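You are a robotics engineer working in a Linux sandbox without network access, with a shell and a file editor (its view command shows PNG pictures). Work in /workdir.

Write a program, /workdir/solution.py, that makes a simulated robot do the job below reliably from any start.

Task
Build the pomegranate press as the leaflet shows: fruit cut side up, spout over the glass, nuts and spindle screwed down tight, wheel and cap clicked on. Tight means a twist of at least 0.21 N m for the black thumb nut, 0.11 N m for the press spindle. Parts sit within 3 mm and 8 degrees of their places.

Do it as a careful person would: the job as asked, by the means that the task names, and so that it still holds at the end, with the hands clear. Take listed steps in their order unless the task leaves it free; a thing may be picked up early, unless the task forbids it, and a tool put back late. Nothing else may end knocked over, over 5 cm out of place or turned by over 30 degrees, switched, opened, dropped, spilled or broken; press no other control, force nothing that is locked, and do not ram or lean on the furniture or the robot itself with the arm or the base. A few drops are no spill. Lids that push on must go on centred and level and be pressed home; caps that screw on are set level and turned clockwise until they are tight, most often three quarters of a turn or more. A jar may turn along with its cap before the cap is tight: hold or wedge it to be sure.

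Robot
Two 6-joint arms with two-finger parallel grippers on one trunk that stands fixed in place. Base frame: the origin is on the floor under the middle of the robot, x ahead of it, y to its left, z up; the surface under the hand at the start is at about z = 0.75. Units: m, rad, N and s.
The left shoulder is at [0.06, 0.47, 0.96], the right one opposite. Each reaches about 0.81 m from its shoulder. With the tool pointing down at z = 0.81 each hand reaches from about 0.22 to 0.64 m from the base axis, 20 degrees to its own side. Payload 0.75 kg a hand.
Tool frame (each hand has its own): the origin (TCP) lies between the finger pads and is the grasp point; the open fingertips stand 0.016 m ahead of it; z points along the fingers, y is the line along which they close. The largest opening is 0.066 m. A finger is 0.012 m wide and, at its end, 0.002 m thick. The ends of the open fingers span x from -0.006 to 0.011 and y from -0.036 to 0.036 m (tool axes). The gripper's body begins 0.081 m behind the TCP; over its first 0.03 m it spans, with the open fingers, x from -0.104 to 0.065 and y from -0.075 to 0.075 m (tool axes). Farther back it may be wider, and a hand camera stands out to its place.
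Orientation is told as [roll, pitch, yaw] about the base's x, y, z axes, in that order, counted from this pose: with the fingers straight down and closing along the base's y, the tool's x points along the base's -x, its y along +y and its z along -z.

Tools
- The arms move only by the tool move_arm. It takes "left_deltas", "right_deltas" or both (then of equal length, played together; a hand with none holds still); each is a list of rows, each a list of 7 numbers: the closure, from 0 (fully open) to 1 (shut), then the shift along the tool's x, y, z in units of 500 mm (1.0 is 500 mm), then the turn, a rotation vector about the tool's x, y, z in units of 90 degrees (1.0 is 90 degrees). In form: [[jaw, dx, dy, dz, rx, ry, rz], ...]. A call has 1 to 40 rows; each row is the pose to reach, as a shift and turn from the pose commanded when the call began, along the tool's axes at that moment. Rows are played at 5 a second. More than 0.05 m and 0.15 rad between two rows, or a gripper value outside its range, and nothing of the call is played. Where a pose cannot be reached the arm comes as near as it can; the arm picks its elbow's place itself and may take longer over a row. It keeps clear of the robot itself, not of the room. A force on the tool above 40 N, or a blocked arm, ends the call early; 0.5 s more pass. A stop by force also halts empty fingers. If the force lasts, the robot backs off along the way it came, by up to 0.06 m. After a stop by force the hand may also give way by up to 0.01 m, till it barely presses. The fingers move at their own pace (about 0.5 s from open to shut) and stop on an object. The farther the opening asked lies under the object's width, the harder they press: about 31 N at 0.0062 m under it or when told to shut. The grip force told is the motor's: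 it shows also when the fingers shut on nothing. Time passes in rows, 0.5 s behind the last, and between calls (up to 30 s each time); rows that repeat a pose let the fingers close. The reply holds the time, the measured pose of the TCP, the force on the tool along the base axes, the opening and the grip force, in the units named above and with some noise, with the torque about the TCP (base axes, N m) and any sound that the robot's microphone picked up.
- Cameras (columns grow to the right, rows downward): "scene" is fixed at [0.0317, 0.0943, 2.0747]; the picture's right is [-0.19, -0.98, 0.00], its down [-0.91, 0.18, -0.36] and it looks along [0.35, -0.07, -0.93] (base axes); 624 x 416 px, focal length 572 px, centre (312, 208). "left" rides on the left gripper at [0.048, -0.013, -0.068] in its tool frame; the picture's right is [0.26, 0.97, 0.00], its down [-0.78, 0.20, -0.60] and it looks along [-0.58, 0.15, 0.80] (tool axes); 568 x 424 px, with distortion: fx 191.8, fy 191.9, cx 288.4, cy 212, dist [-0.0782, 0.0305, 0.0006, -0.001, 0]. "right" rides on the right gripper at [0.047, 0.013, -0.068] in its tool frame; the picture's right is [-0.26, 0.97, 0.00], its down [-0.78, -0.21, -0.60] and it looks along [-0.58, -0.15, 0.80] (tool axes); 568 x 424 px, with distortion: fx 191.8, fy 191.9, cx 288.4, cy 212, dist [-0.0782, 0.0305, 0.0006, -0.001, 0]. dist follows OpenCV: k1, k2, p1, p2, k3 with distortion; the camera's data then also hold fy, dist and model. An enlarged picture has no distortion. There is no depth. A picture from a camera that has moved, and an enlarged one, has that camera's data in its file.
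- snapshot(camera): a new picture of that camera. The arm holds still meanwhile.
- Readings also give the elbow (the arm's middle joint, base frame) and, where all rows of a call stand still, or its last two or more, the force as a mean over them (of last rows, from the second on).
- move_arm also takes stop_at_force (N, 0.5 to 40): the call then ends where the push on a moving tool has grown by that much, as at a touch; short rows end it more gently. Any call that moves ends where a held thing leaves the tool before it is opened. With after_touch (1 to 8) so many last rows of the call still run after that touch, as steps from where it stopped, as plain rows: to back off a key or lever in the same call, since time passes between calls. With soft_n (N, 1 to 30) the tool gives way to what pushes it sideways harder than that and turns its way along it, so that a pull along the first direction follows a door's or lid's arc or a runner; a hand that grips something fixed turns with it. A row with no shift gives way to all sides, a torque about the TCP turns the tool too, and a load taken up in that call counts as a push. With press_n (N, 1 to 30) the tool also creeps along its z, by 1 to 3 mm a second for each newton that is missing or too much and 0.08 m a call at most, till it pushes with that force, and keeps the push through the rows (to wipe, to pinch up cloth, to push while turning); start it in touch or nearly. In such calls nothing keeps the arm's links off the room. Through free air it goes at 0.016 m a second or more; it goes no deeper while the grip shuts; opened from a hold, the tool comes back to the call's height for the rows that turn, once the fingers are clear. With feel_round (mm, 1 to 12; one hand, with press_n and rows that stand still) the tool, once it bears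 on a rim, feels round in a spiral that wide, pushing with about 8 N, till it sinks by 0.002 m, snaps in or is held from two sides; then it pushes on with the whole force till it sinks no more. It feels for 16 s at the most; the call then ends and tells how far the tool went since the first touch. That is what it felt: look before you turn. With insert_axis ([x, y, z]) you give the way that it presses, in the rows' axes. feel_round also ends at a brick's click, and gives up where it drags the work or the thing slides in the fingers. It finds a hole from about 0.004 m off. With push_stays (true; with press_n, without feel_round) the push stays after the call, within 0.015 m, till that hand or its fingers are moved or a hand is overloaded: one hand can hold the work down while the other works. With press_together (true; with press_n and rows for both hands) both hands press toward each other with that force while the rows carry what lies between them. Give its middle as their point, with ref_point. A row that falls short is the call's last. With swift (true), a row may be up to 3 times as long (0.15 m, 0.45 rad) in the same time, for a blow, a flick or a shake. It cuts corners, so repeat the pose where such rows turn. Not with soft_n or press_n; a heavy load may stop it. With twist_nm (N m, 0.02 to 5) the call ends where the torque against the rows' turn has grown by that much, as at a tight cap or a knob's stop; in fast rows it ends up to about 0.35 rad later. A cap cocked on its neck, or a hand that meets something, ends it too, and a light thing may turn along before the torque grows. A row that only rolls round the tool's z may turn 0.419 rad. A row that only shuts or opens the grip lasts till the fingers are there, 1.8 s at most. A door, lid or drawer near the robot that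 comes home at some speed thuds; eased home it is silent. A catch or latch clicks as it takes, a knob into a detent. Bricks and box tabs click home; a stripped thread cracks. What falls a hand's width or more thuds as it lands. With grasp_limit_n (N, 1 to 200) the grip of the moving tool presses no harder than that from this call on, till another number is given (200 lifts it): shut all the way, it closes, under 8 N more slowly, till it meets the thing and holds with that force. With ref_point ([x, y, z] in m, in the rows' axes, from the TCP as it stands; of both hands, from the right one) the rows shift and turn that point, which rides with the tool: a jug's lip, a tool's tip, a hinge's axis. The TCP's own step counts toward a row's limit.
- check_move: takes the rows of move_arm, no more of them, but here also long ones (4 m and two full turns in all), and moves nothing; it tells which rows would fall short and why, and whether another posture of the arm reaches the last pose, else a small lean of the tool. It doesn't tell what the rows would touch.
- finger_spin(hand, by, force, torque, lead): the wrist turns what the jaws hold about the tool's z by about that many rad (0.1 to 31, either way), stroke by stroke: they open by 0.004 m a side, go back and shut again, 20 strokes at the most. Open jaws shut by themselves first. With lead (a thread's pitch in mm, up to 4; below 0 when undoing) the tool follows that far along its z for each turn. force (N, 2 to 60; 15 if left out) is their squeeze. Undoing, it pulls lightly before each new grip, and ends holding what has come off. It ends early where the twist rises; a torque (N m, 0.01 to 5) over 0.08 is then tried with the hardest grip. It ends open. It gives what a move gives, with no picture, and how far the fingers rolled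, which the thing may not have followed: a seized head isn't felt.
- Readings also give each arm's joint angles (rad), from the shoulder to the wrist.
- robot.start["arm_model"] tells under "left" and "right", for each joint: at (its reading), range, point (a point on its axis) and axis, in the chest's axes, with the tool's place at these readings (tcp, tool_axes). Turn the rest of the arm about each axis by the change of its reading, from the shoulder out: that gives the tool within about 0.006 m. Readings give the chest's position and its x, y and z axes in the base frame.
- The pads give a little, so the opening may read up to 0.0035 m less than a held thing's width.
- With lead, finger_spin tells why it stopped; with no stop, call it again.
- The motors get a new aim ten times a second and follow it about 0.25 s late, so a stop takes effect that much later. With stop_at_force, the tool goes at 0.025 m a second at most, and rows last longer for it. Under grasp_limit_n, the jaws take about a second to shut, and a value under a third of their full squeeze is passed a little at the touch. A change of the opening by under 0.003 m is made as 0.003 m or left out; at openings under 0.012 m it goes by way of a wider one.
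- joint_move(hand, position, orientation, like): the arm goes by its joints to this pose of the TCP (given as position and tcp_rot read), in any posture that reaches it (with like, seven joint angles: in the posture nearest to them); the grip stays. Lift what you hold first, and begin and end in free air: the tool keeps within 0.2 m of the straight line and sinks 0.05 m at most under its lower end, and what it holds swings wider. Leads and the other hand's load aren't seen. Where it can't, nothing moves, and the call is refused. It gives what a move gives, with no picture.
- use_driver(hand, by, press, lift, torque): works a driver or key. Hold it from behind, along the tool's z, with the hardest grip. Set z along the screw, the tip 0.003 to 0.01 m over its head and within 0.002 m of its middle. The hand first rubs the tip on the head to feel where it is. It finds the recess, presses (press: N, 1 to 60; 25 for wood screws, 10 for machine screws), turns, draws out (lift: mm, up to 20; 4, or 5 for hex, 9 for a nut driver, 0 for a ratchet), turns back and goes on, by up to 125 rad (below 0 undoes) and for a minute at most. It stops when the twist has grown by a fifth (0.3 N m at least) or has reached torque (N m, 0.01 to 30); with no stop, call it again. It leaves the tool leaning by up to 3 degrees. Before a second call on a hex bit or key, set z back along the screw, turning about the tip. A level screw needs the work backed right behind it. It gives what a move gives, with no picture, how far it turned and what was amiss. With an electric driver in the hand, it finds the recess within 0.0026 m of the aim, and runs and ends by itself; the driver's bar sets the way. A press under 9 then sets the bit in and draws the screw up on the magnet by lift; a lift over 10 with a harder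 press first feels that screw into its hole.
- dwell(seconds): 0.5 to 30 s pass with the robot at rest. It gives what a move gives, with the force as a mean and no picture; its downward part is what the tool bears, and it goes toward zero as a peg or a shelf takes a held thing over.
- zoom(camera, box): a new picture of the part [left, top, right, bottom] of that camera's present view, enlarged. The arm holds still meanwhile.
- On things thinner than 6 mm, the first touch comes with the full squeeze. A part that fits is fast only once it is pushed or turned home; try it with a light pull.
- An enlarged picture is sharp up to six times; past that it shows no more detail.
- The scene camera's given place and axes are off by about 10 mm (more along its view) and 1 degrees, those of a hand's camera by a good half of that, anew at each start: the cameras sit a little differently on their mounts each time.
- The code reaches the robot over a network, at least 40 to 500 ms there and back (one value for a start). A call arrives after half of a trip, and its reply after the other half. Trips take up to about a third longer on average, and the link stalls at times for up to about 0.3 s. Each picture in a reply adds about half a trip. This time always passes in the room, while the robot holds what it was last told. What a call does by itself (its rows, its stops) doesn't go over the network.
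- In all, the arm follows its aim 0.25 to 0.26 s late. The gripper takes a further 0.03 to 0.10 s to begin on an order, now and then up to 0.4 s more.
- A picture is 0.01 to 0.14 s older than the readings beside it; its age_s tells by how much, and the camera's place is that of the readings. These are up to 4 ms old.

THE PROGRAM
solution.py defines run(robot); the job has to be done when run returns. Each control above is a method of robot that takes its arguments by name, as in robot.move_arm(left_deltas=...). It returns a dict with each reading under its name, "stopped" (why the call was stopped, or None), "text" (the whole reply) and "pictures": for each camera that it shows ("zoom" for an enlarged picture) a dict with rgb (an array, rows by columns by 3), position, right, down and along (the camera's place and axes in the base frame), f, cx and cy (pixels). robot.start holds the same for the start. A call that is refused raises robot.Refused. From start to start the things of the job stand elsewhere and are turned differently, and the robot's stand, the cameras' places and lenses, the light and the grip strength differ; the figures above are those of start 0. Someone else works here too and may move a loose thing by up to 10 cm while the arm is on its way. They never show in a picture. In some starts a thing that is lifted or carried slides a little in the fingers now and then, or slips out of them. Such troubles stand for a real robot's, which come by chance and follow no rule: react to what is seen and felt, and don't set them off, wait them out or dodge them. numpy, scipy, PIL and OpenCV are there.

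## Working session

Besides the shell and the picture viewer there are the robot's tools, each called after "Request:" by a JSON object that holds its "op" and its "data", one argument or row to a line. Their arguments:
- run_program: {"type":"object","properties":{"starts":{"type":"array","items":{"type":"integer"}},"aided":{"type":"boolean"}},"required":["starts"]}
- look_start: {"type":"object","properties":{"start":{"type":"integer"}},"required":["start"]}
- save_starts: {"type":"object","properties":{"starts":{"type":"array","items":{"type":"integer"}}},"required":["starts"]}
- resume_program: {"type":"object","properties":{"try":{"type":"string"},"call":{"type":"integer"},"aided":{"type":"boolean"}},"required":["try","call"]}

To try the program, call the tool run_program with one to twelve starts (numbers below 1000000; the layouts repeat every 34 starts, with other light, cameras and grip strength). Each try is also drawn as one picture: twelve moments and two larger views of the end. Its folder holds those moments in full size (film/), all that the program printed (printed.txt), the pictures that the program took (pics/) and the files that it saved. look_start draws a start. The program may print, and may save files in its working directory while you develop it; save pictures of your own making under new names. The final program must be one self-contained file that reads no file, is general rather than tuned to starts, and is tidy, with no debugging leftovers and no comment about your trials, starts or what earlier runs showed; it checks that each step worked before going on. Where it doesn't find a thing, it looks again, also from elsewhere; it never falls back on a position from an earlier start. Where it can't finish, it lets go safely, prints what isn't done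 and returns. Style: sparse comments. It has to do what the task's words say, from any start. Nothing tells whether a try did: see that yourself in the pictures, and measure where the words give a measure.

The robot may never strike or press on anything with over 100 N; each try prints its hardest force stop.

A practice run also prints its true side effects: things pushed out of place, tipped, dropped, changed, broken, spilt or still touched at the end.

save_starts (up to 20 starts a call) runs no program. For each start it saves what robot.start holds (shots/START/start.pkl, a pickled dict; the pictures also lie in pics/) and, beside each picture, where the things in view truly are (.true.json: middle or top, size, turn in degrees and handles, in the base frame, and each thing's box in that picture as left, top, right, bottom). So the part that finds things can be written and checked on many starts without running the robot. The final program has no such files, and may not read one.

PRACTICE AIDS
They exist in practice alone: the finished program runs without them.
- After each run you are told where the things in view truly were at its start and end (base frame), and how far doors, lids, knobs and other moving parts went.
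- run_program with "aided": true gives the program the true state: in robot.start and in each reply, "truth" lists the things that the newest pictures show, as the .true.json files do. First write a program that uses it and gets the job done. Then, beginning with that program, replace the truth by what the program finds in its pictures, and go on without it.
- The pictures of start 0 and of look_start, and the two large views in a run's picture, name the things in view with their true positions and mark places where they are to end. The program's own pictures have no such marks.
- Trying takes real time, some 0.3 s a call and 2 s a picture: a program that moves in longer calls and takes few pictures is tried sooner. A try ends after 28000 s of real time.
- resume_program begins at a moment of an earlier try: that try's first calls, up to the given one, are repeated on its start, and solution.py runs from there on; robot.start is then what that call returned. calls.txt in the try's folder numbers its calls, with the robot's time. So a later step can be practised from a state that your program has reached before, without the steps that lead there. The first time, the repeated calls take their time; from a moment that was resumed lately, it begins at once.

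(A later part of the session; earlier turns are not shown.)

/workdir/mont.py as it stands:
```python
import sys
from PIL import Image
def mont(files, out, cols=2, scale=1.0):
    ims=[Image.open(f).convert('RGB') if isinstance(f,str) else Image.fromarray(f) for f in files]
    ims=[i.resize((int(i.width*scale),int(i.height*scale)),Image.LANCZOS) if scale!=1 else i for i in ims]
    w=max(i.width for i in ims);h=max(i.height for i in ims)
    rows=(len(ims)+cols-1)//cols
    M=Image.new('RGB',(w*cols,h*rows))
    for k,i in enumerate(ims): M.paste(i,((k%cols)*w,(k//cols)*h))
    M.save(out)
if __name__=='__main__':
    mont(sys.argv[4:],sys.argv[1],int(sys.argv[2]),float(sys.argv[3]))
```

View /workdir/v/a.png

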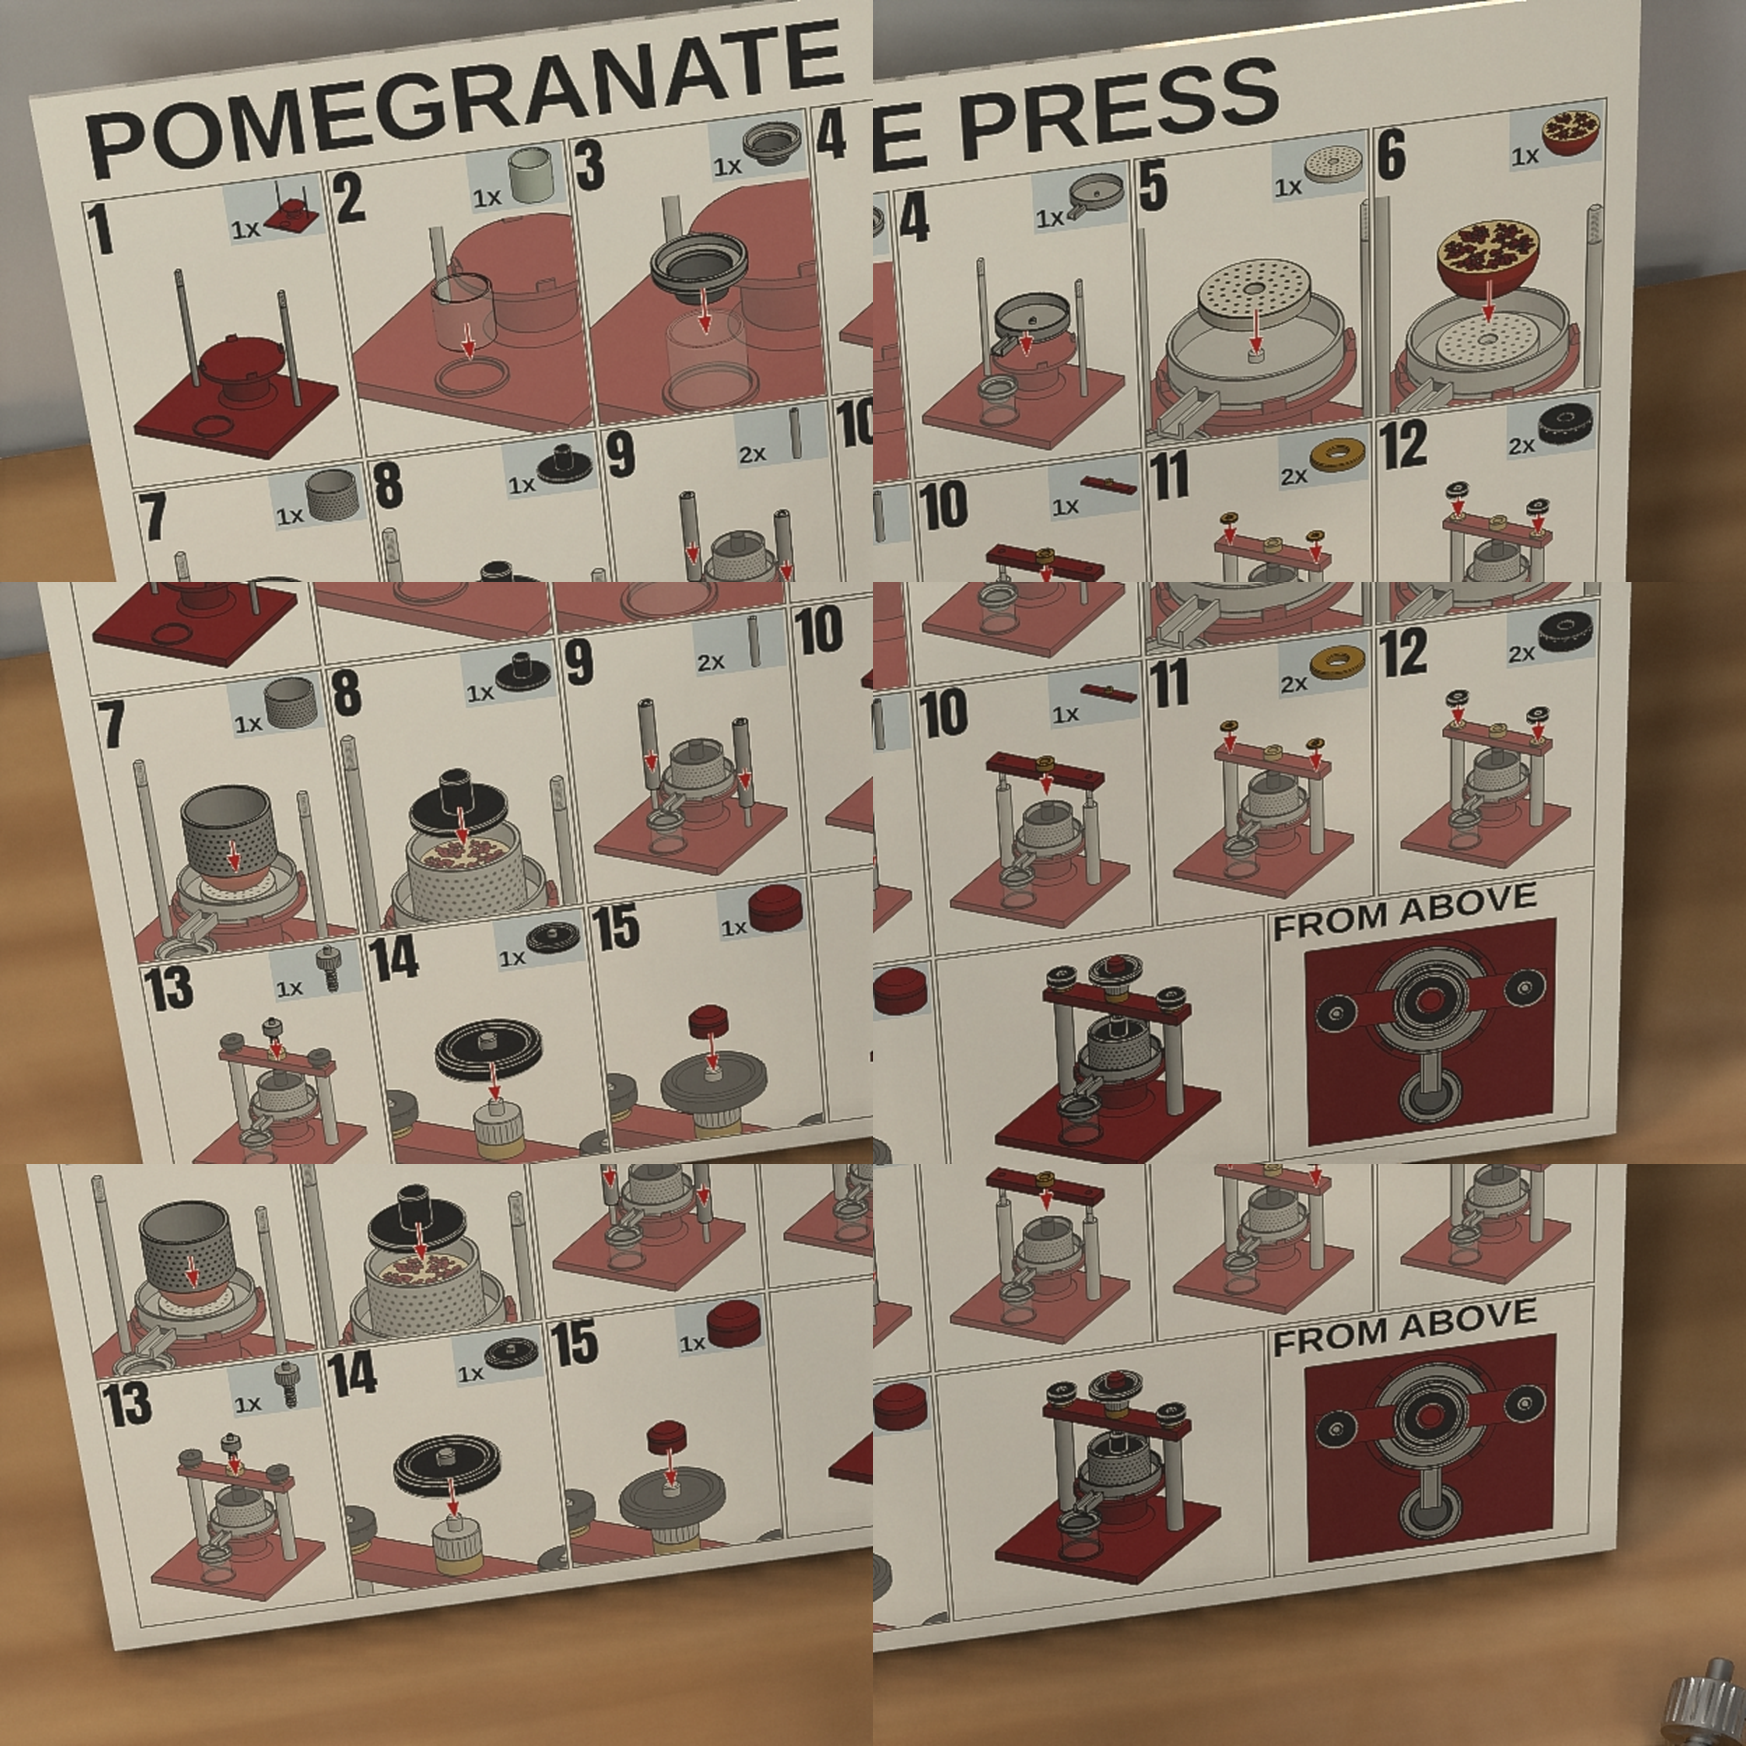

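View /workdir/v/b.png

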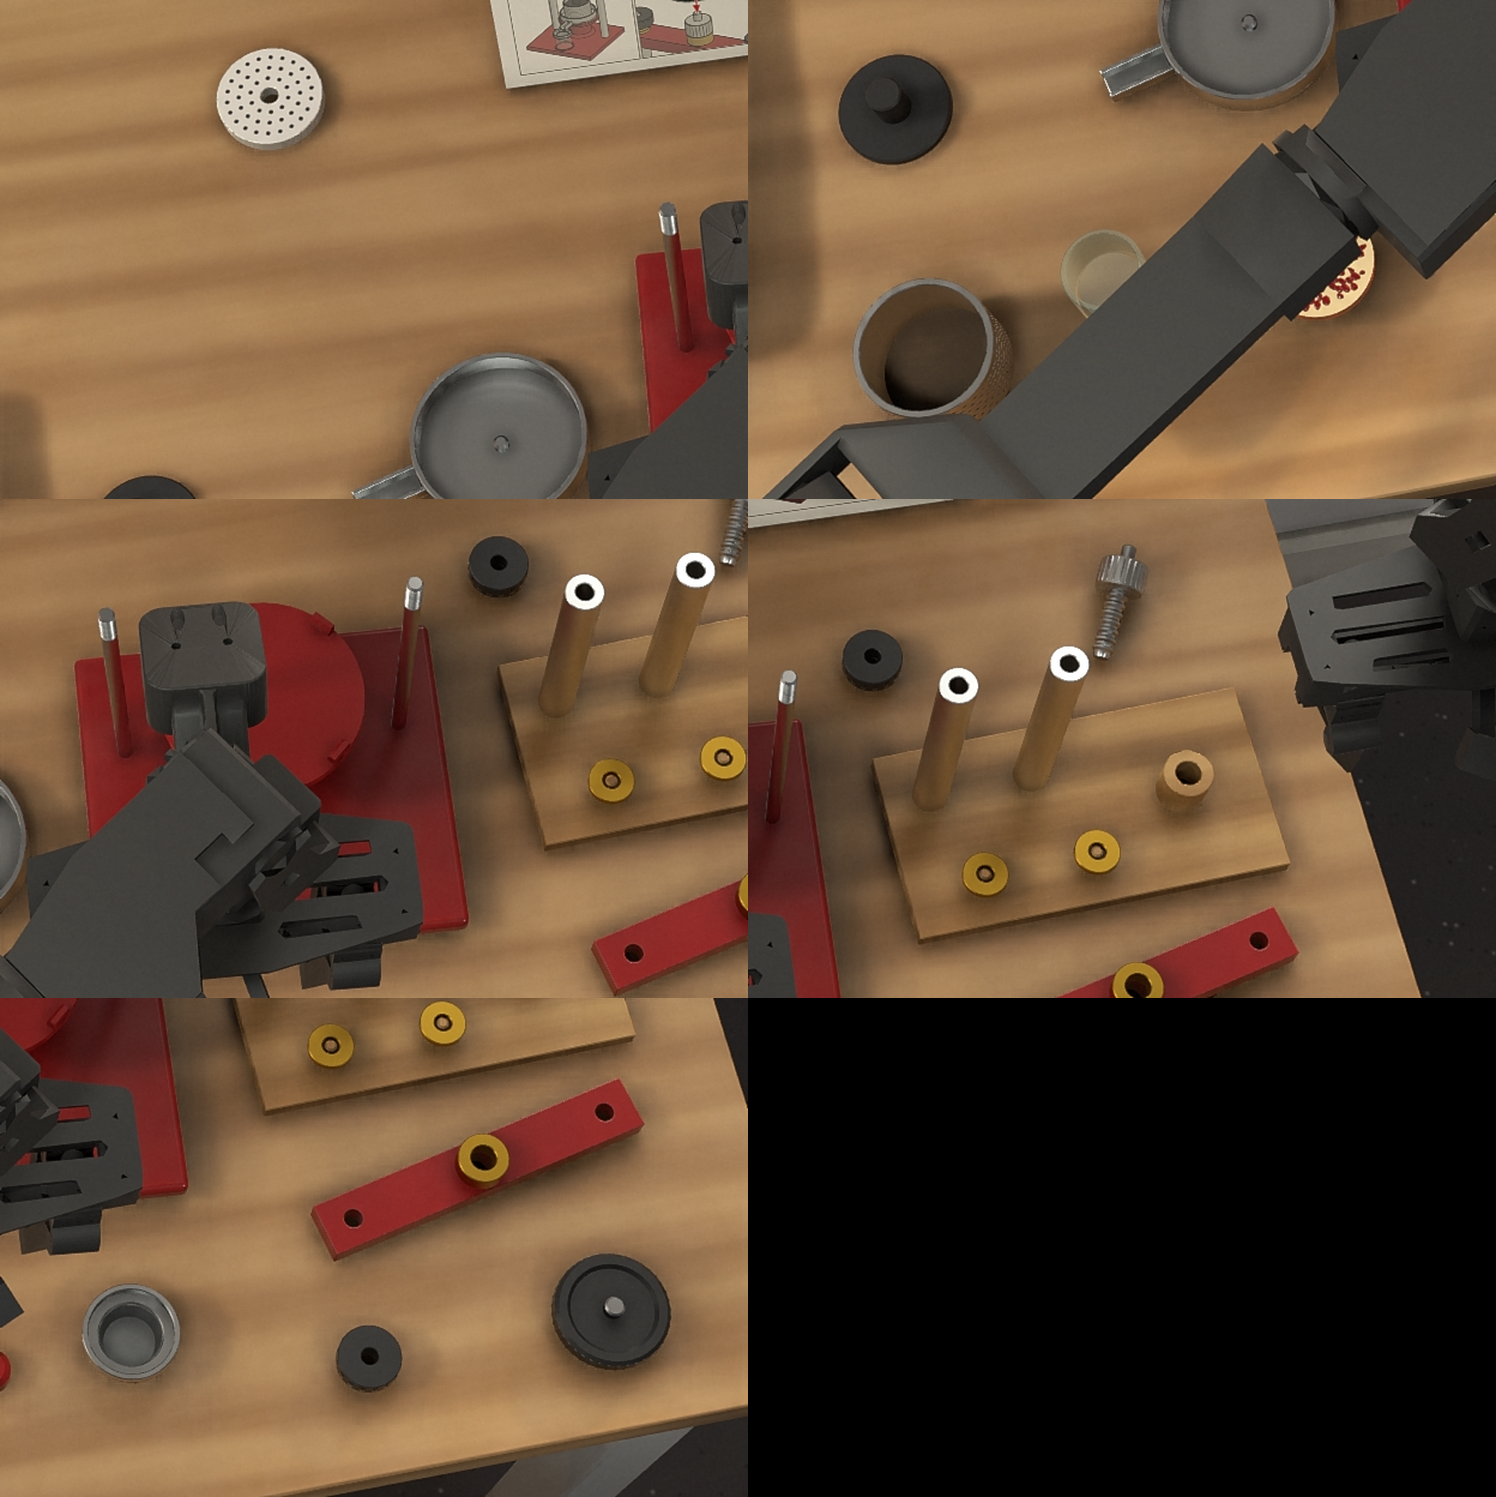

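View /workdir/runs/002_start0/film.png

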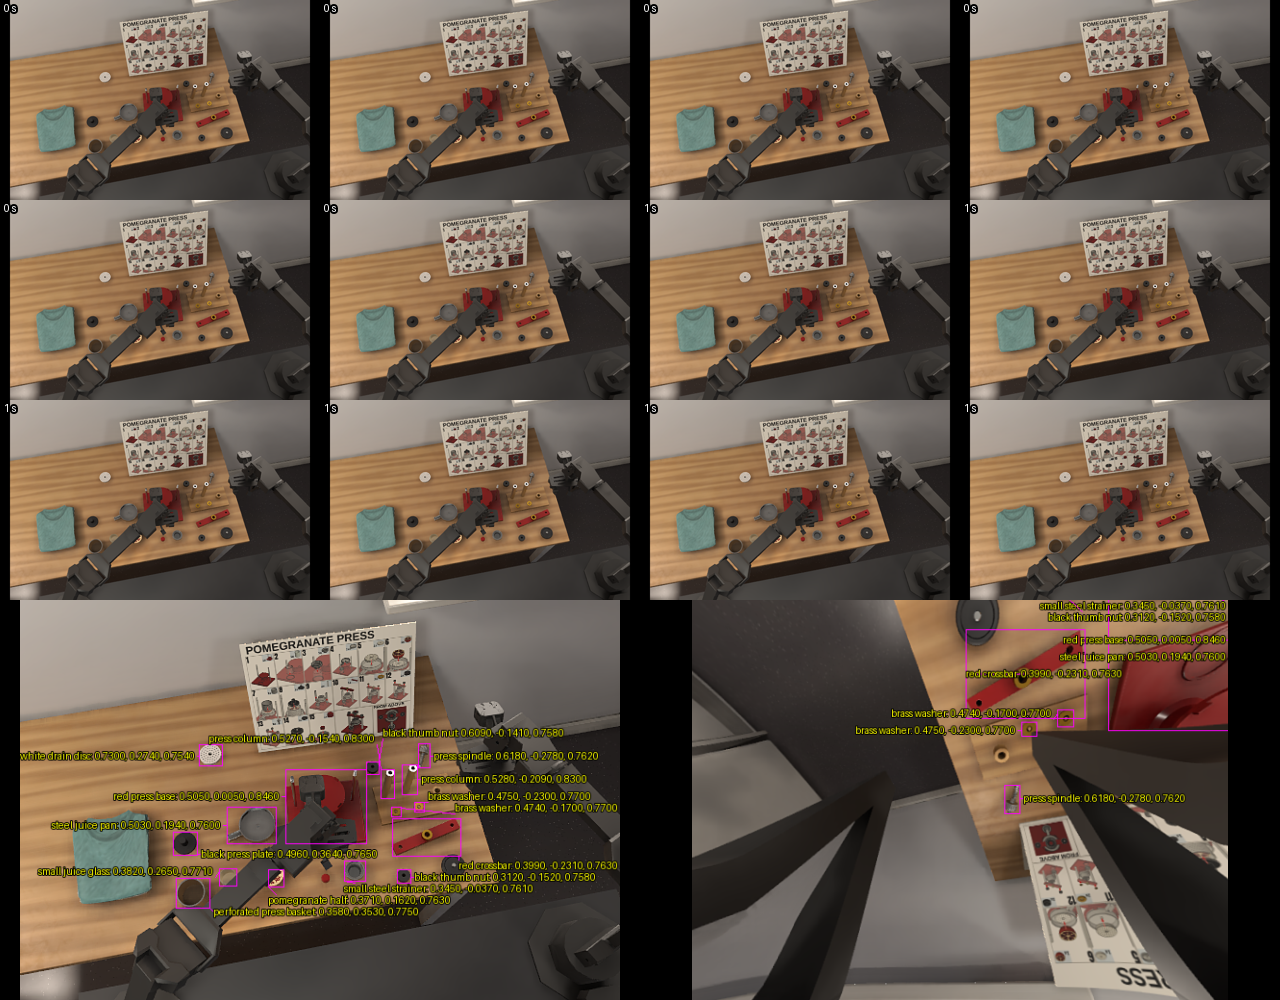

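```bash
cd /workdir; python3 mont.py v/a.png 3 1.0 shots/{1,2,3,4,5,6,7,8,9}/pics/000_scene.png;  python3 mont.py v/b.png 3 1.0 shots/{10,11,12,13,14,15,16,17,18}/pics/000_scene.png; python3 - <<'EOF'
import json,collections
D=collections.defaultdict(list)
for s in range(20):
    seen={}
    for c in ('scene','left','right'):
        for t in json.load(open(f'shots/{s}/pics/000_{c}.true.json'))['things']:
            seen[(t['name'],tuple(t['centre']))]=t
    for t in seen.values(): D[t['name']].append((s,t))
for n,l in D.items():
    print(n,len(l),set(tuple(t['size']) for s,t in l))
    print('  ',' | '.join(f"{s}:{t['centre'][0]:.2f},{t['centre'][1]:.2f},{t['centre'][2]:.3f},y{t['yaw']:.0f}"+(f",t{t['tilt']}" if t['tilt'] else '') for s,t in l))
EOF
```

```text
red press base 20 {(0.19, 0.169, 0.192)}
   0:0.51,0.01,0.846,y-95 | 1:0.59,-0.05,0.846,y-96 | 2:0.47,0.01,0.846,y-89 | 3:0.50,0.00,0.846,y-90 | 4:0.48,-0.01,0.846,y-93 | 5:0.50,0.00,0.846,y-90 | 6:0.56,0.12,0.846,y-98 | 7:0.52,-0.00,0.846,y-100 | 8:0.55,0.08,0.846,y-104 | 9:0.50,-0.01,0.846,y-90 | 10:0.51,-0.01,0.846,y-97 | 11:0.51,-0.01,0.846,y-87 | 12:0.52,0.14,0.846,y-88 | 13:0.45,0.08,0.846,y-90 | 14:0.54,-0.00,0.846,y-95 | 15:0.50,0.20,0.846,y-90 | 16:0.48,0.00,0.846,y-90 | 17:0.53,-0.02,0.846,y90 | 18:0.50,0.00,0.846,y-90 | 19:0.50,-0.01,0.846,y-96
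small juice glass 20 {(0.041, 0.041, 0.042)}
   0:0.38,0.27,0.771,y33 | 1:0.41,-0.01,0.771,y-175 | 2:0.63,0.06,0.771,y-80 | 3:0.31,0.09,0.771,y97 | 4:0.31,0.18,0.771,y-28 | 5:0.33,0.07,0.771,y55 | 6:0.37,0.18,0.771,y-16 | 7:0.30,0.09,0.771,y-47 | 8:0.36,0.16,0.771,y-18 | 9:0.30,0.08,0.771,y-95 | 10:0.35,0.37,0.771,y-102 | 11:0.43,0.23,0.771,y-12 | 12:0.30,0.44,0.771,y28 | 13:0.47,0.28,0.771,y-135 | 14:0.38,0.09,0.771,y-56 | 15:0.66,0.32,0.771,y-62 | 16:0.49,0.38,0.771,y-78 | 17:0.34,0.19,0.771,y27 | 18:0.33,0.09,0.771,y-108 | 19:0.33,0.06,0.771,y84
small steel strainer 20 {(0.049, 0.049, 0.022)}
   0:0.34,-0.04,0.761,y24 | 1:0.32,-0.05,0.761,y116 | 2:0.32,-0.01,0.761,y-46 | 3:0.64,-0.08,0.761,y31 | 4:0.32,0.01,0.761,y88 | 5:0.32,-0.08,0.761,y161 | 6:0.33,0.00,0.761,y-77 | 7:0.32,0.19,0.761,y118 | 8:0.36,0.08,0.761,y-69 | 9:0.35,0.00,0.761,y-139 | 10:0.48,0.27,0.761,y-33 | 11:0.36,0.12,0.761,y138 | 12:0.35,0.21,0.761,y-71 | 13:0.29,0.13,0.761,y-162 | 14:0.34,-0.02,0.761,y73 | 15:0.65,0.20,0.761,y-77 | 16:0.63,-0.03,0.761,y84 | 17:0.30,-0.06,0.761,y179 | 18:0.32,-0.01,0.761,y43 | 19:0.60,0.18,0.761,y16
steel juice pan 20 {(0.092, 0.126, 0.02)}
   0:0.50,0.19,0.760,y-165 | 1:0.48,0.16,0.760,y-103 | 2:0.59,0.17,0.760,y-93 | 3:0.56,0.18,0.760,y-110 | 4:0.59,0.16,0.760,y-95 | 5:0.50,0.22,0.760,y-86 | 6:0.50,0.33,0.760,y-18 | 7:0.57,0.19,0.760,y-84 | 8:0.62,0.34,0.760,y166 | 9:0.58,0.21,0.760,y-90 | 10:0.52,0.17,0.760,y-91 | 11:0.59,0.22,0.760,y-52 | 12:0.53,0.34,0.760,y-63 | 13:0.63,0.40,0.760,y76 | 14:0.54,0.20,0.760,y-82 | 15:0.51,0.41,0.760,y77 | 16:0.60,0.18,0.760,y-106 | 17:0.62,0.20,0.760,y90 | 18:0.57,0.17,0.760,y80 | 19:0.47,0.17,0.760,y-88
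white drain disc 20 {(0.058, 0.058, 0.009)}
   0:0.73,0.27,0.754,y107 | 1:0.33,0.13,0.754,y20 | 2:0.33,0.18,0.754,y-70 | 3:0.42,0.32,0.754,y-21 | 4:0.45,0.35,0.754,y-121 | 5:0.32,0.19,0.754,y124 | 6:0.34,0.28,0.754,y-156 | 7:0.47,0.33,0.754,y150 | 8:0.43,0.27,0.754,y137 | 9:0.46,0.20,0.754,y-108 | 10:0.35,0.16,0.754,y-122 | 11:0.35,0.37,0.754,y115 | 12:0.38,0.30,0.754,y-105 | 13:0.32,0.26,0.754,y133 | 14:0.31,0.18,0.754,y91 | 15:0.34,0.14,0.754,y-59 | 16:0.35,0.35,0.754,y176 | 17:0.46,0.21,0.754,y53 | 18:0.33,0.28,0.754,y-9 | 19:0.33,0.16,0.754,y-152
pomegranate half 20 {(0.056, 0.056, 0.027)}
   0:0.37,0.16,0.763,y133 | 1:0.34,0.30,0.763,y5 | 2:0.40,0.28,0.763,y23 | 3:0.40,0.19,0.763,y-39 | 4:0.33,0.29,0.763,y89 | 5:0.35,0.37,0.763,y98 | 6:0.35,0.38,0.763,y79 | 7:0.43,0.17,0.763,y177 | 8:0.31,0.31,0.763,y-83 | 9:0.33,0.26,0.763,y-41 | 10:0.31,0.28,0.763,y-92 | 11:0.31,0.27,0.763,y-84 | 12:0.43,0.52,0.763,y81 | 13:0.34,0.35,0.763,y160 | 14:0.33,0.36,0.763,y-114 | 15:0.40,0.54,0.763,y126 | 16:0.36,0.19,0.763,y-172 | 17:0.35,0.28,0.763,y129 | 18:0.58,0.30,0.763,y-86 | 19:0.33,0.24,0.763,y97
perforated press basket 20 {(0.068, 0.068, 0.05)}
   0:0.36,0.35,0.775,y-76 | 1:0.54,0.29,0.775,y107 | 2:0.75,0.26,0.775,y-112 | 3:0.65,0.35,0.775,y-69 | 4:0.47,0.23,0.775,y-179 | 5:0.60,0.34,0.775,y30 | 6:0.48,0.46,0.775,y-104 | 7:0.63,0.35,0.775,y-38 | 8:0.47,0.39,0.775,y135 | 9:0.66,0.09,0.775,y173 | 10:0.64,0.35,0.775,y64 | 11:0.61,0.36,0.775,y27 | 12:0.53,0.47,0.775,y161 | 13:0.41,0.47,0.775,y-2 | 14:0.60,0.34,0.775,y-169 | 15:0.64,0.41,0.775,y-165 | 16:0.62,0.31,0.775,y-138 | 17:0.69,0.35,0.775,y108 | 18:0.71,0.30,0.775,y175 | 19:0.63,0.34,0.775,y116
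black press plate 20 {(0.058, 0.058, 0.03)}
   0:0.50,0.36,0.765,y66 | 1:0.45,0.28,0.765,y-13 | 2:0.58,0.33,0.765,y13 | 3:0.54,0.31,0.765,y165 | 4:0.66,0.34,0.765,y-13 | 5:0.44,0.36,0.765,y-3 | 6:0.37,0.47,0.765,y30 | 7:0.33,0.29,0.765,y-58 | 8:0.32,0.40,0.765,y74 | 9:0.54,0.33,0.765,y-69 | 10:0.45,0.36,0.765,y-46 | 11:0.43,0.35,0.765,y-10 | 12:0.40,0.44,0.765,y178 | 13:0.48,0.37,0.765,y-122 | 14:0.50,0.36,0.765,y13 | 15:0.33,0.40,0.765,y2 | 16:0.32,0.07,0.765,y18 | 17:0.46,0.35,0.765,y178 | 18:0.64,-0.06,0.765,y-15 | 19:0.48,0.33,0.765,y-140
red crossbar 20 {(0.176, 0.028, 0.026)}
   0:0.40,-0.23,0.763,y-78 | 1:0.40,-0.20,0.763,y62 | 2:0.41,-0.22,0.763,y-90 | 3:0.41,-0.23,0.763,y-90 | 4:0.41,-0.22,0.763,y-88 | 5:0.45,-0.21,0.763,y-112 | 6:0.41,-0.14,0.763,y-90 | 7:0.44,-0.22,0.763,y-74 | 8:0.41,-0.18,0.763,y-90 | 9:0.43,-0.25,0.763,y-90 | 10:0.41,-0.24,0.763,y-82 | 11:0.40,-0.25,0.763,y-92 | 12:0.37,-0.07,0.763,y-91 | 13:0.39,-0.14,0.763,y-95 | 14:0.42,-0.23,0.763,y-90 | 15:0.41,-0.04,0.763,y-90 | 16:0.38,-0.20,0.763,y-82 | 17:0.43,-0.24,0.763,y-90 | 18:0.43,-0.21,0.763,y-89 | 19:0.43,-0.22,0.763,y-88
press column 40 {(0.019, 0.019, 0.14)}
   0:0.53,-0.15,0.830,y-89 | 0:0.53,-0.21,0.830,y-89 | 1:0.56,-0.21,0.830,y-95 | 1:0.56,-0.26,0.830,y-95 | 2:0.52,-0.13,0.830,y-86 | 2:0.52,-0.19,0.830,y-86 | 3:0.52,-0.18,0.830,y-88 | 3:0.52,-0.23,0.830,y-88 | 4:0.55,-0.16,0.830,y-90 | 4:0.55,-0.21,0.830,y-90 | 5:0.64,-0.17,0.830,y-105 | 5:0.63,-0.23,0.830,y-105 | 6:0.53,-0.08,0.830,y-96 | 6:0.53,-0.13,0.830,y-96 | 7:0.59,-0.17,0.830,y-75 | 7:0.61,-0.23,0.830,y-75 | 8:0.55,-0.11,0.830,y-88 | 8:0.55,-0.16,0.830,y-88 | 9:0.53,-0.17,0.830,y-88 | 9:0.54,-0.22,0.830,y-88 | 10:0.54,-0.17,0.830,y-84 | 10:0.54,-0.22,0.830,y-84 | 11:0.54,-0.16,0.830,y-85 | 11:0.55,-0.22,0.830,y-85 | 12:0.49,-0.00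,0.830,y-91 | 12:0.49,-0.06,0.830,y-91 | 13:0.52,-0.07,0.830,y-92 | 13:0.52,-0.12,0.830,y-92 | 14:0.54,-0.18,0.830,y-92 | 14:0.54,-0.23,0.830,y-92 | 15:0.53,0.04,0.830,y-84 | 15:0.53,-0.01,0.830,y-84 | 16:0.55,-0.16,0.830,y-90 | 16:0.55,-0.21,0.830,y-90 | 17:0.56,-0.17,0.830,y-79 | 17:0.57,-0.23,0.830,y-79 | 18:0.56,-0.16,0.830,y-92 | 18:0.56,-0.22,0.830,y-92 | 19:0.55,-0.16,0.830,y-76 | 19:0.56,-0.22,0.830,y-76
brass washer 40 {(0.024, 0.024, 0.004)}
   0:0.47,-0.17,0.770,y-89 | 0:0.47,-0.23,0.770,y-89 | 1:0.51,-0.22,0.770,y-95 | 1:0.50,-0.28,0.770,y-95 | 2:0.47,-0.15,0.770,y-86 | 2:0.47,-0.21,0.770,y-86 | 3:0.47,-0.20,0.770,y-88 | 3:0.47,-0.26,0.770,y-88 | 4:0.49,-0.17,0.770,y-90 | 4:0.49,-0.23,0.770,y-90 | 5:0.59,-0.17,0.770,y-105 | 5:0.57,-0.23,0.770,y-105 | 6:0.48,-0.09,0.770,y-96 | 6:0.47,-0.15,0.770,y-96 | 7:0.55,-0.20,0.770,y-75 | 7:0.56,-0.26,0.770,y-75 | 8:0.50,-0.13,0.770,y-88 | 8:0.50,-0.19,0.770,y-88 | 9:0.48,-0.18,0.770,y-88 | 9:0.48,-0.24,0.770,y-88 | 10:0.48,-0.19,0.770,y-84 | 10:0.49,-0.25,0.770,y-84 | 11:0.49,-0.18,0.770,y-85 | 11:0.49,-0.24,0.770,y-85 | 12:0.44,-0.02,0.770,y-91 | 12:0.44,-0.08,0.770,y-91 | 13:0.47,-0.08,0.770,y-92 | 13:0.47,-0.14,0.770,y-92 | 14:0.48,-0.19,0.770,y-92 | 14:0.48,-0.25,0.770,y-92 | 15:0.47,0.02,0.770,y-84 | 15:0.48,-0.04,0.770,y-84 | 16:0.49,-0.17,0.770,y-90 | 16:0.49,-0.23,0.770,y-90 | 17:0.51,-0.20,0.770,y-79 | 17:0.53,-0.26,0.770,y-79 | 18:0.50,-0.17,0.770,y-92 | 18:0.50,-0.23,0.770,y-92 | 19:0.50,-0.19,0.770,y-76 | 19:0.51,-0.25,0.770,y-76
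black thumb nut 40 {(0.032, 0.032, 0.016)}
   0:0.61,-0.14,0.758,y-152 | 0:0.31,-0.15,0.758,y76 | 1:0.41,-0.33,0.758,y-44 | 1:0.40,-0.07,0.758,y54 | 2:0.62,-0.20,0.758,y131 | 2:0.35,-0.16,0.758,y-53 | 3:0.63,-0.22,0.758,y79 | 3:0.32,-0.17,0.758,y170 | 4:0.39,0.12,0.758,y27 | 4:0.62,-0.12,0.758,y-128 | 5:0.64,0.07,0.758,y88 | 5:0.34,-0.28,0.758,y-128 | 6:0.41,0.09,0.758,y10 | 6:0.43,-0.00,0.758,y-128 | 7:0.33,-0.04,0.758,y44 | 7:0.32,-0.22,0.758,y-102 | 8:0.31,-0.05,0.758,y178 | 8:0.33,-0.14,0.758,y149 | 9:0.34,-0.16,0.758,y-39 | 9:0.62,-0.17,0.758,y169 | 10:0.31,-0.19,0.758,y-105 | 10:0.61,-0.17,0.758,y177 | 11:0.62,-0.15,0.758,y-161 | 11:0.31,-0.21,0.758,y7 | 12:0.32,0.09,0.758,y-10 | 12:0.58,-0.13,0.758,y125 | 13:0.28,0.06,0.758,y-102 | 13:0.28,-0.04,0.758,y58 | 14:0.36,-0.19,0.758,y117 | 14:0.30,-0.20,0.758,y178 | 15:0.30,0.06,0.758,y-4 | 15:0.64,0.07,0.758,y85 | 16:0.31,-0.10,0.758,y-178 | 16:0.65,-0.28,0.758,y-92 | 17:0.33,-0.36,0.758,y28 | 17:0.33,-0.16,0.758,y-109 | 18:0.30,-0.11,0.758,y86 | 18:0.63,-0.15,0.758,y147 | 19:0.34,-0.01,0.758,y104 | 19:0.34,-0.06,0.758,y97
press spindle 20 {(0.026, 0.026, 0.065)}
   0:0.62,-0.28,0.762,y153,t79 | 1:0.50,-0.39,0.764,y-65,t94 | 2:0.59,-0.07,0.761,y-51,t79 | 3:0.36,-0.10,0.762,y-28,t79 | 4:0.43,-0.35,0.762,y20,t79 | 5:0.64,-0.08,0.762,y82,t79 | 6:0.64,-0.09,0.762,y-41,t79 | 7:0.68,-0.32,0.766,y-14,t70 | 8:0.48,-0.23,0.766,y-177,t98 | 9:0.51,-0.36,0.762,y176,t79 | 10:0.51,-0.35,0.765,y-8,t96 | 11:0.39,0.03,0.762,y-75,t79 | 12:0.44,-0.12,0.771,y43,t79 | 13:0.61,0.01,0.762,y64,t79 | 14:0.65,-0.17,0.762,y142,t79 | 15:0.57,-0.04,0.762,y105,t79 | 16:0.51,-0.35,0.764,y-123,t94 | 17:0.63,-0.25,0.761,y6,t79 | 18:0.61,-0.27,0.762,y51,t79 | 19:0.64,-0.00,0.762,y80,t79
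```

View /workdir/v/a.png

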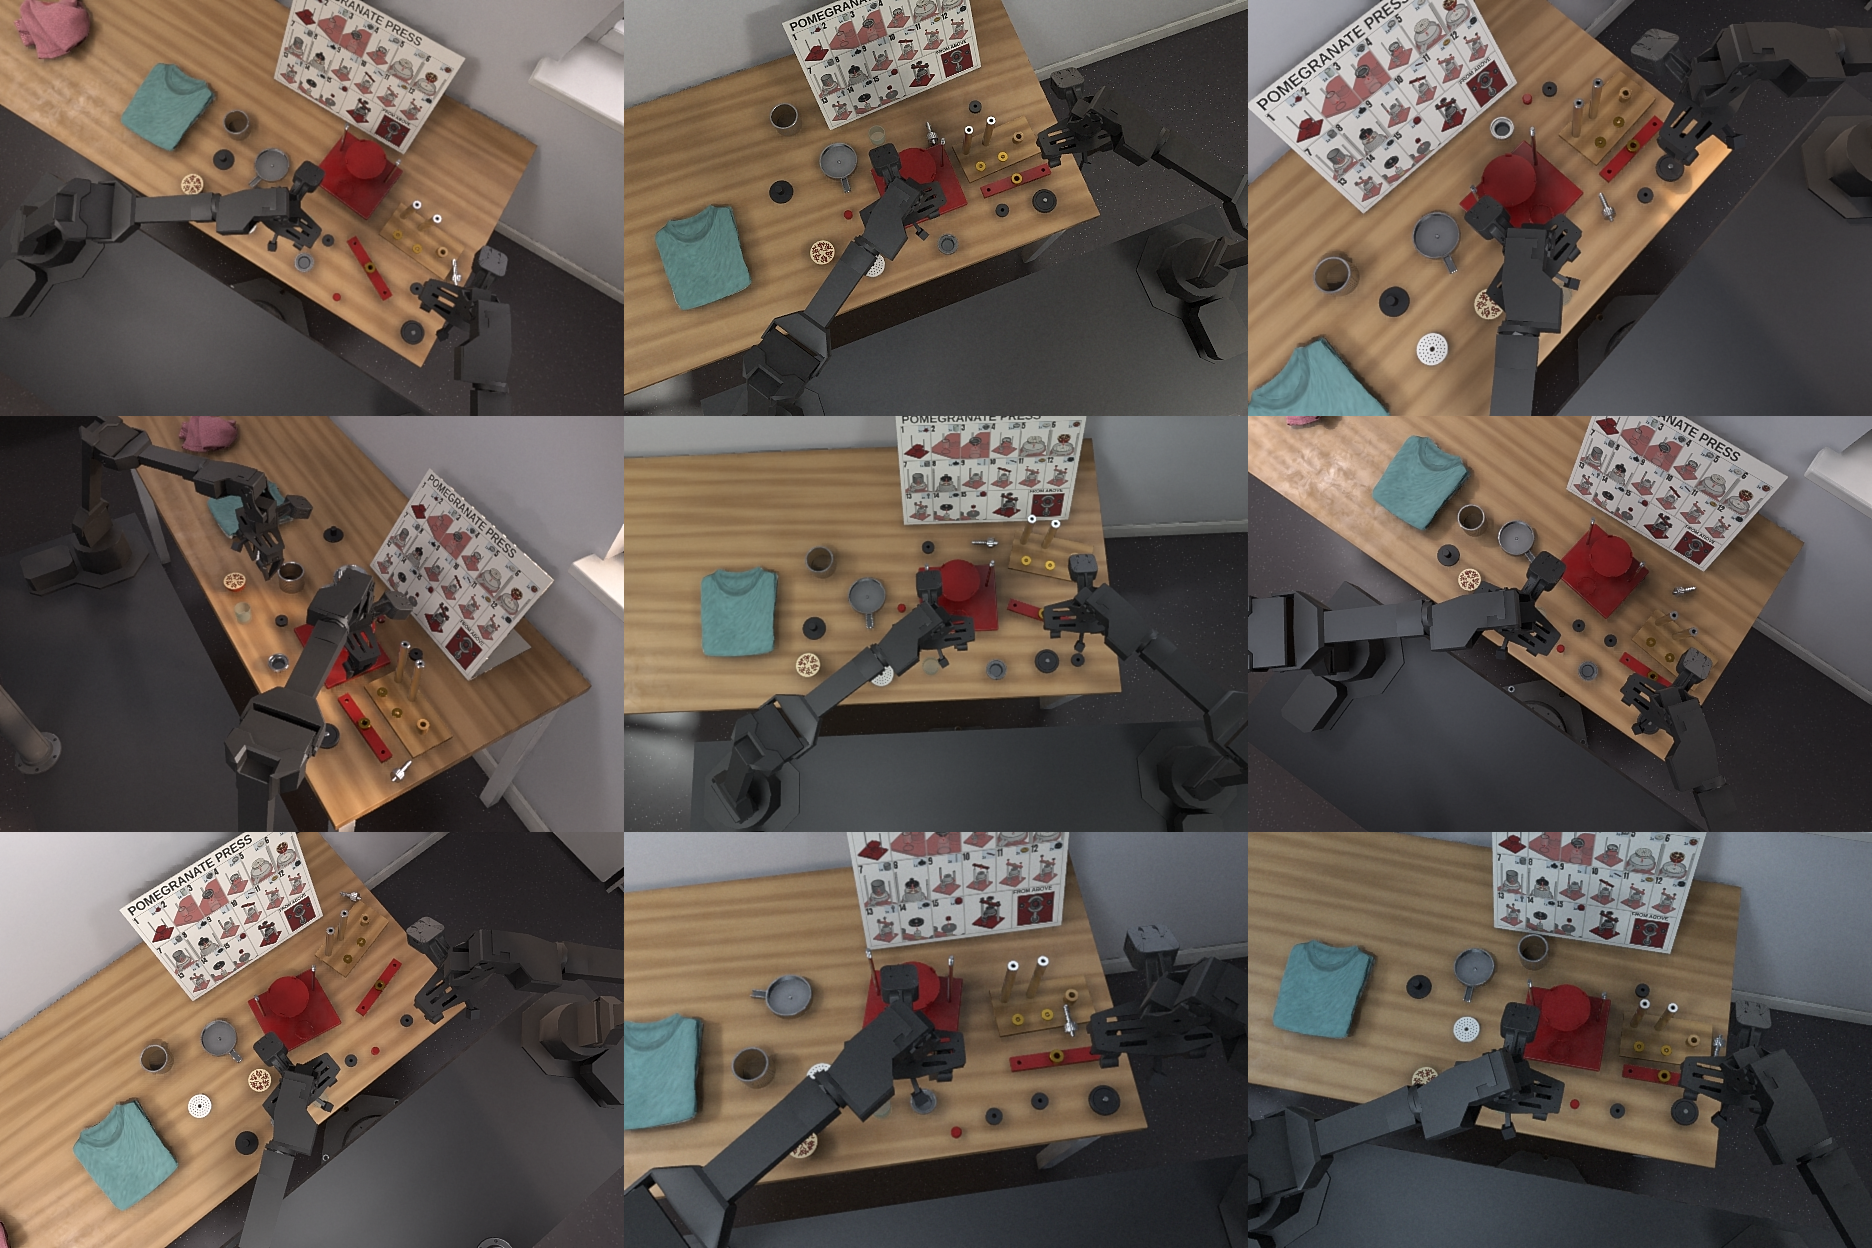

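View /workdir/v/b.png

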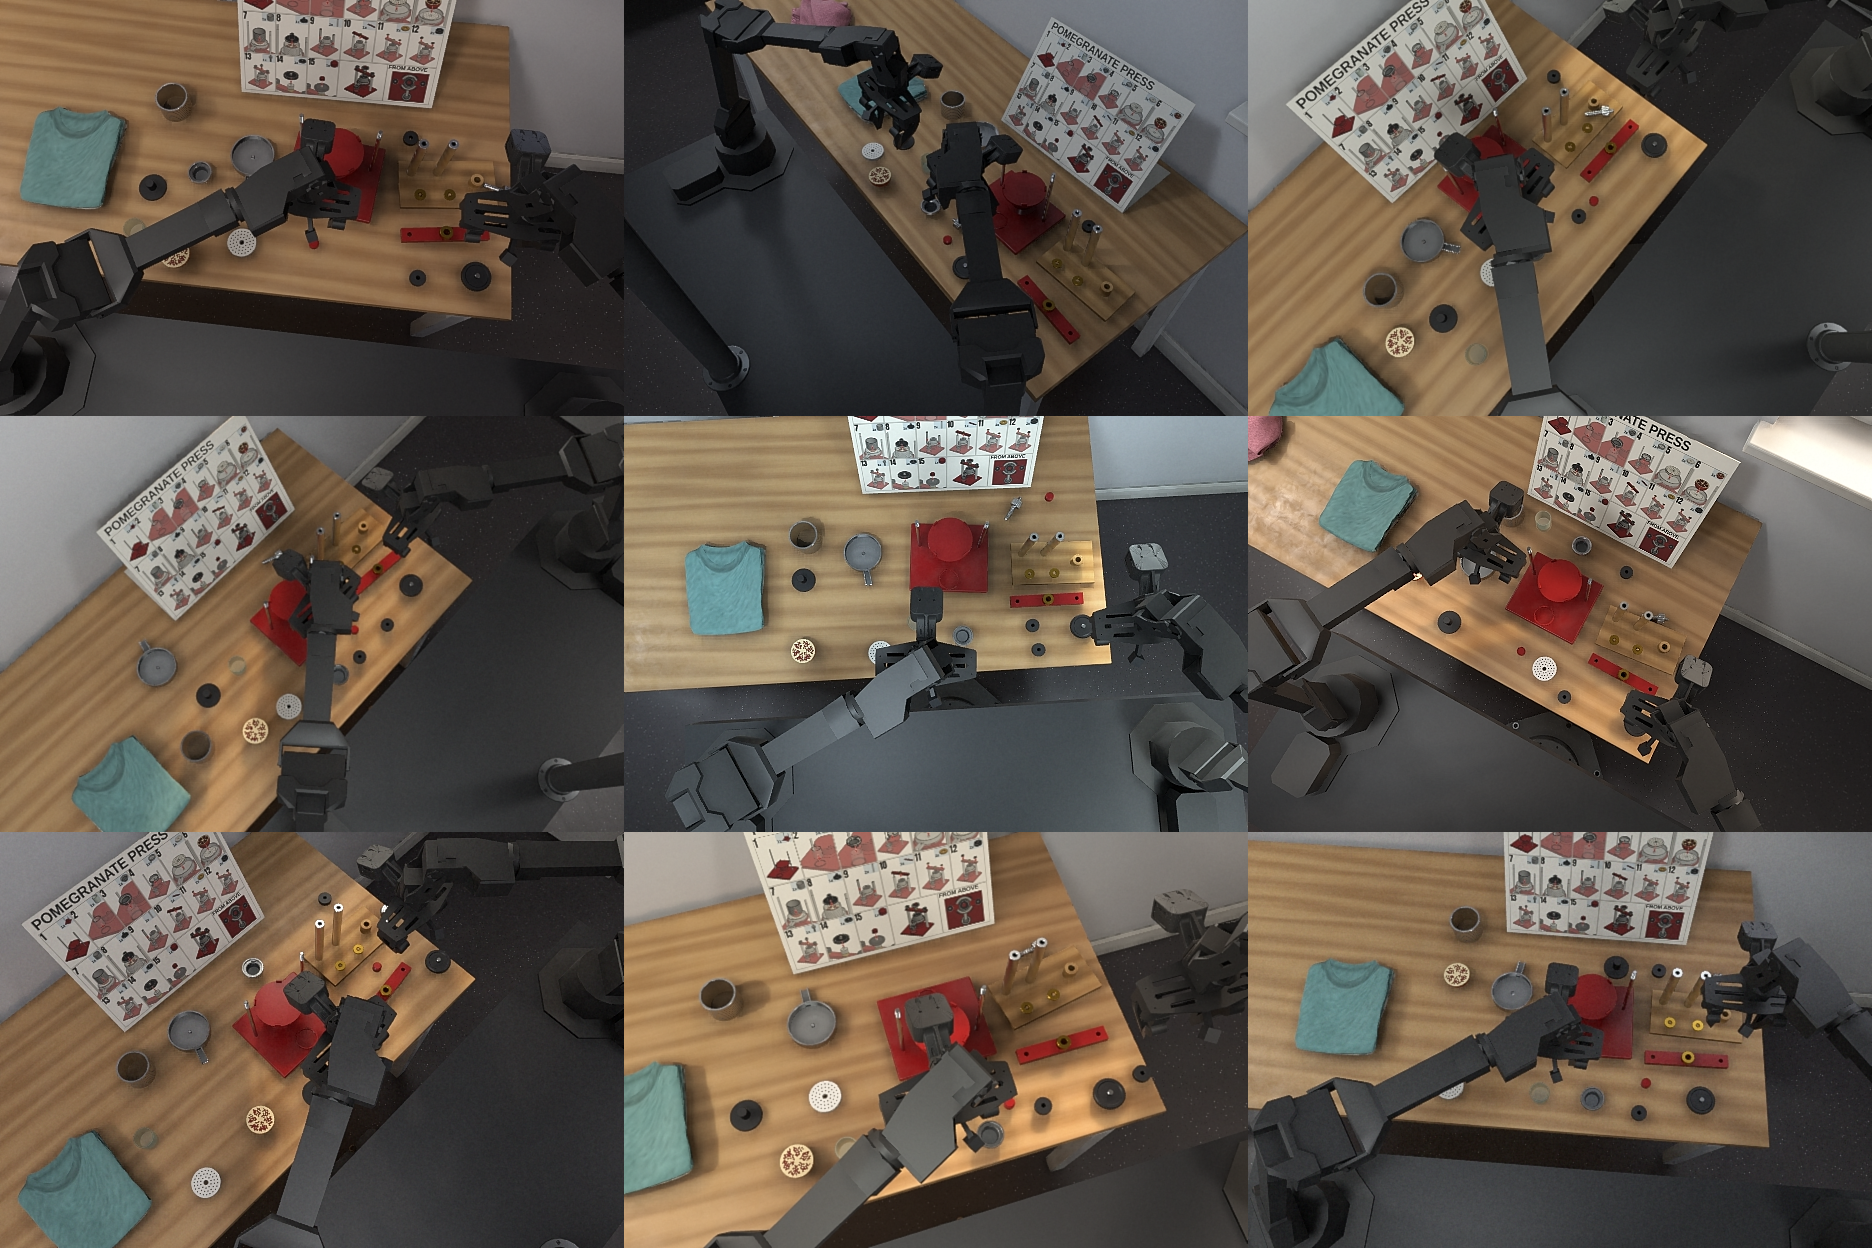

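```bash
cd /workdir; pip list 2>/dev/null | head -40; which gcc g++ cc; cat > solution.py <<'EOF'
import numpy as np, time, pickle, os
from scipy.spatial.transform import Rotation as Rot
R0=np.diag([-1.,1,-1])
def pose(r,h):
    return np.array(r[h+'_position']), Rot.from_euler('xyz',r[h+'_tcp_rot']).as_matrix()@R0
def run(robot):
    print(os.getcwd(), os.cpu_count(), [a for a in dir(robot) if not a.startswith('_')])
    r=robot.start
    def mv(h,d,rv=(0,0,0),jaw=0,n=None,**k):
        nonlocal r
        p,R=pose(r,h)
        dl=R.T@np.array(d); rl=R.T@np.array(rv)
        n=n or int(max(np.linalg.norm(d)/0.04,np.linalg.norm(rv)/0.12))+1
        rows=[[jaw,*(dl*(i+1)/n/0.5),*(rl*(i+1)/n/(np.pi/2))] for i in range(n)]
        t=time.time()
        r=robot.move_arm(**{h+'_deltas':rows},**k)
        q,Q=pose(r,h)
        print('cmd',np.round(np.array(d)*1e3,1),'got',np.round((q-p)*1e3,1),np.round(np.degrees(Rot.from_matrix(Q@R.T).as_rotvec()),2),'F',r[h+'_contact_force'],'t',r['time_s'],'wall %.2f'%(time.time()-t),list(r['pictures'].keys()))
    mv('left',[0,0,0])
    print(r['text'])
    mv('left',[0.05,0.2,0])
    print(r['text'])
    mv('left',[0,0,0])
    for ax in range(3):
        for s in (1,1,1,1,1,1,-1,-1,-1,-1,-1,-1,-1,-1):
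            d=np.zeros(3); d[ax]=0.001*s
            mv('left',d)
    c=robot.check_move(left_deltas=[[0,-0.2,0,0,0,0,0],[0,-0.8,0,0,0,0,0]])
    print(c['text'], c.keys())
    t=time.time(); c=robot.joint_move(hand='left',position=[0.35,0.3,1.0],orientation=[0,0,0]); print(c['text'],time.time()-t)
    t=time.time(); c=robot.dwell(seconds=1); print(c['text'],time.time()-t)
    t=time.time(); c=robot.snapshot(camera='left'); print(c['text'],time.time()-t, c.keys())
    t=time.time(); c=robot.zoom(camera='left',box=[200,100,400,250]); print(c['text'],time.time()-t, c.keys(), {k:(v if k!='rgb' else v.shape) for k,v in c['pictures']['zoom'].items()})
    t=time.time(); c=robot.zoom(camera='left',box=[0,0,568,424]); print(c['text'],time.time()-t, c.keys(), {k:(v if k!='rgb' else v.shape) for k,v in c['pictures']['zoom'].items()})
EOF
```

```text
which: no gcc in (/usr/local/sbin:/usr/local/bin:/usr/sbin:/usr/bin:/sbin:/bin)
which: no g++ in (/usr/local/sbin:/usr/local/bin:/usr/sbin:/usr/bin:/sbin:/bin)
which: no cc in (/usr/local/sbin:/usr/local/bin:/usr/sbin:/usr/bin:/sbin:/bin)
```

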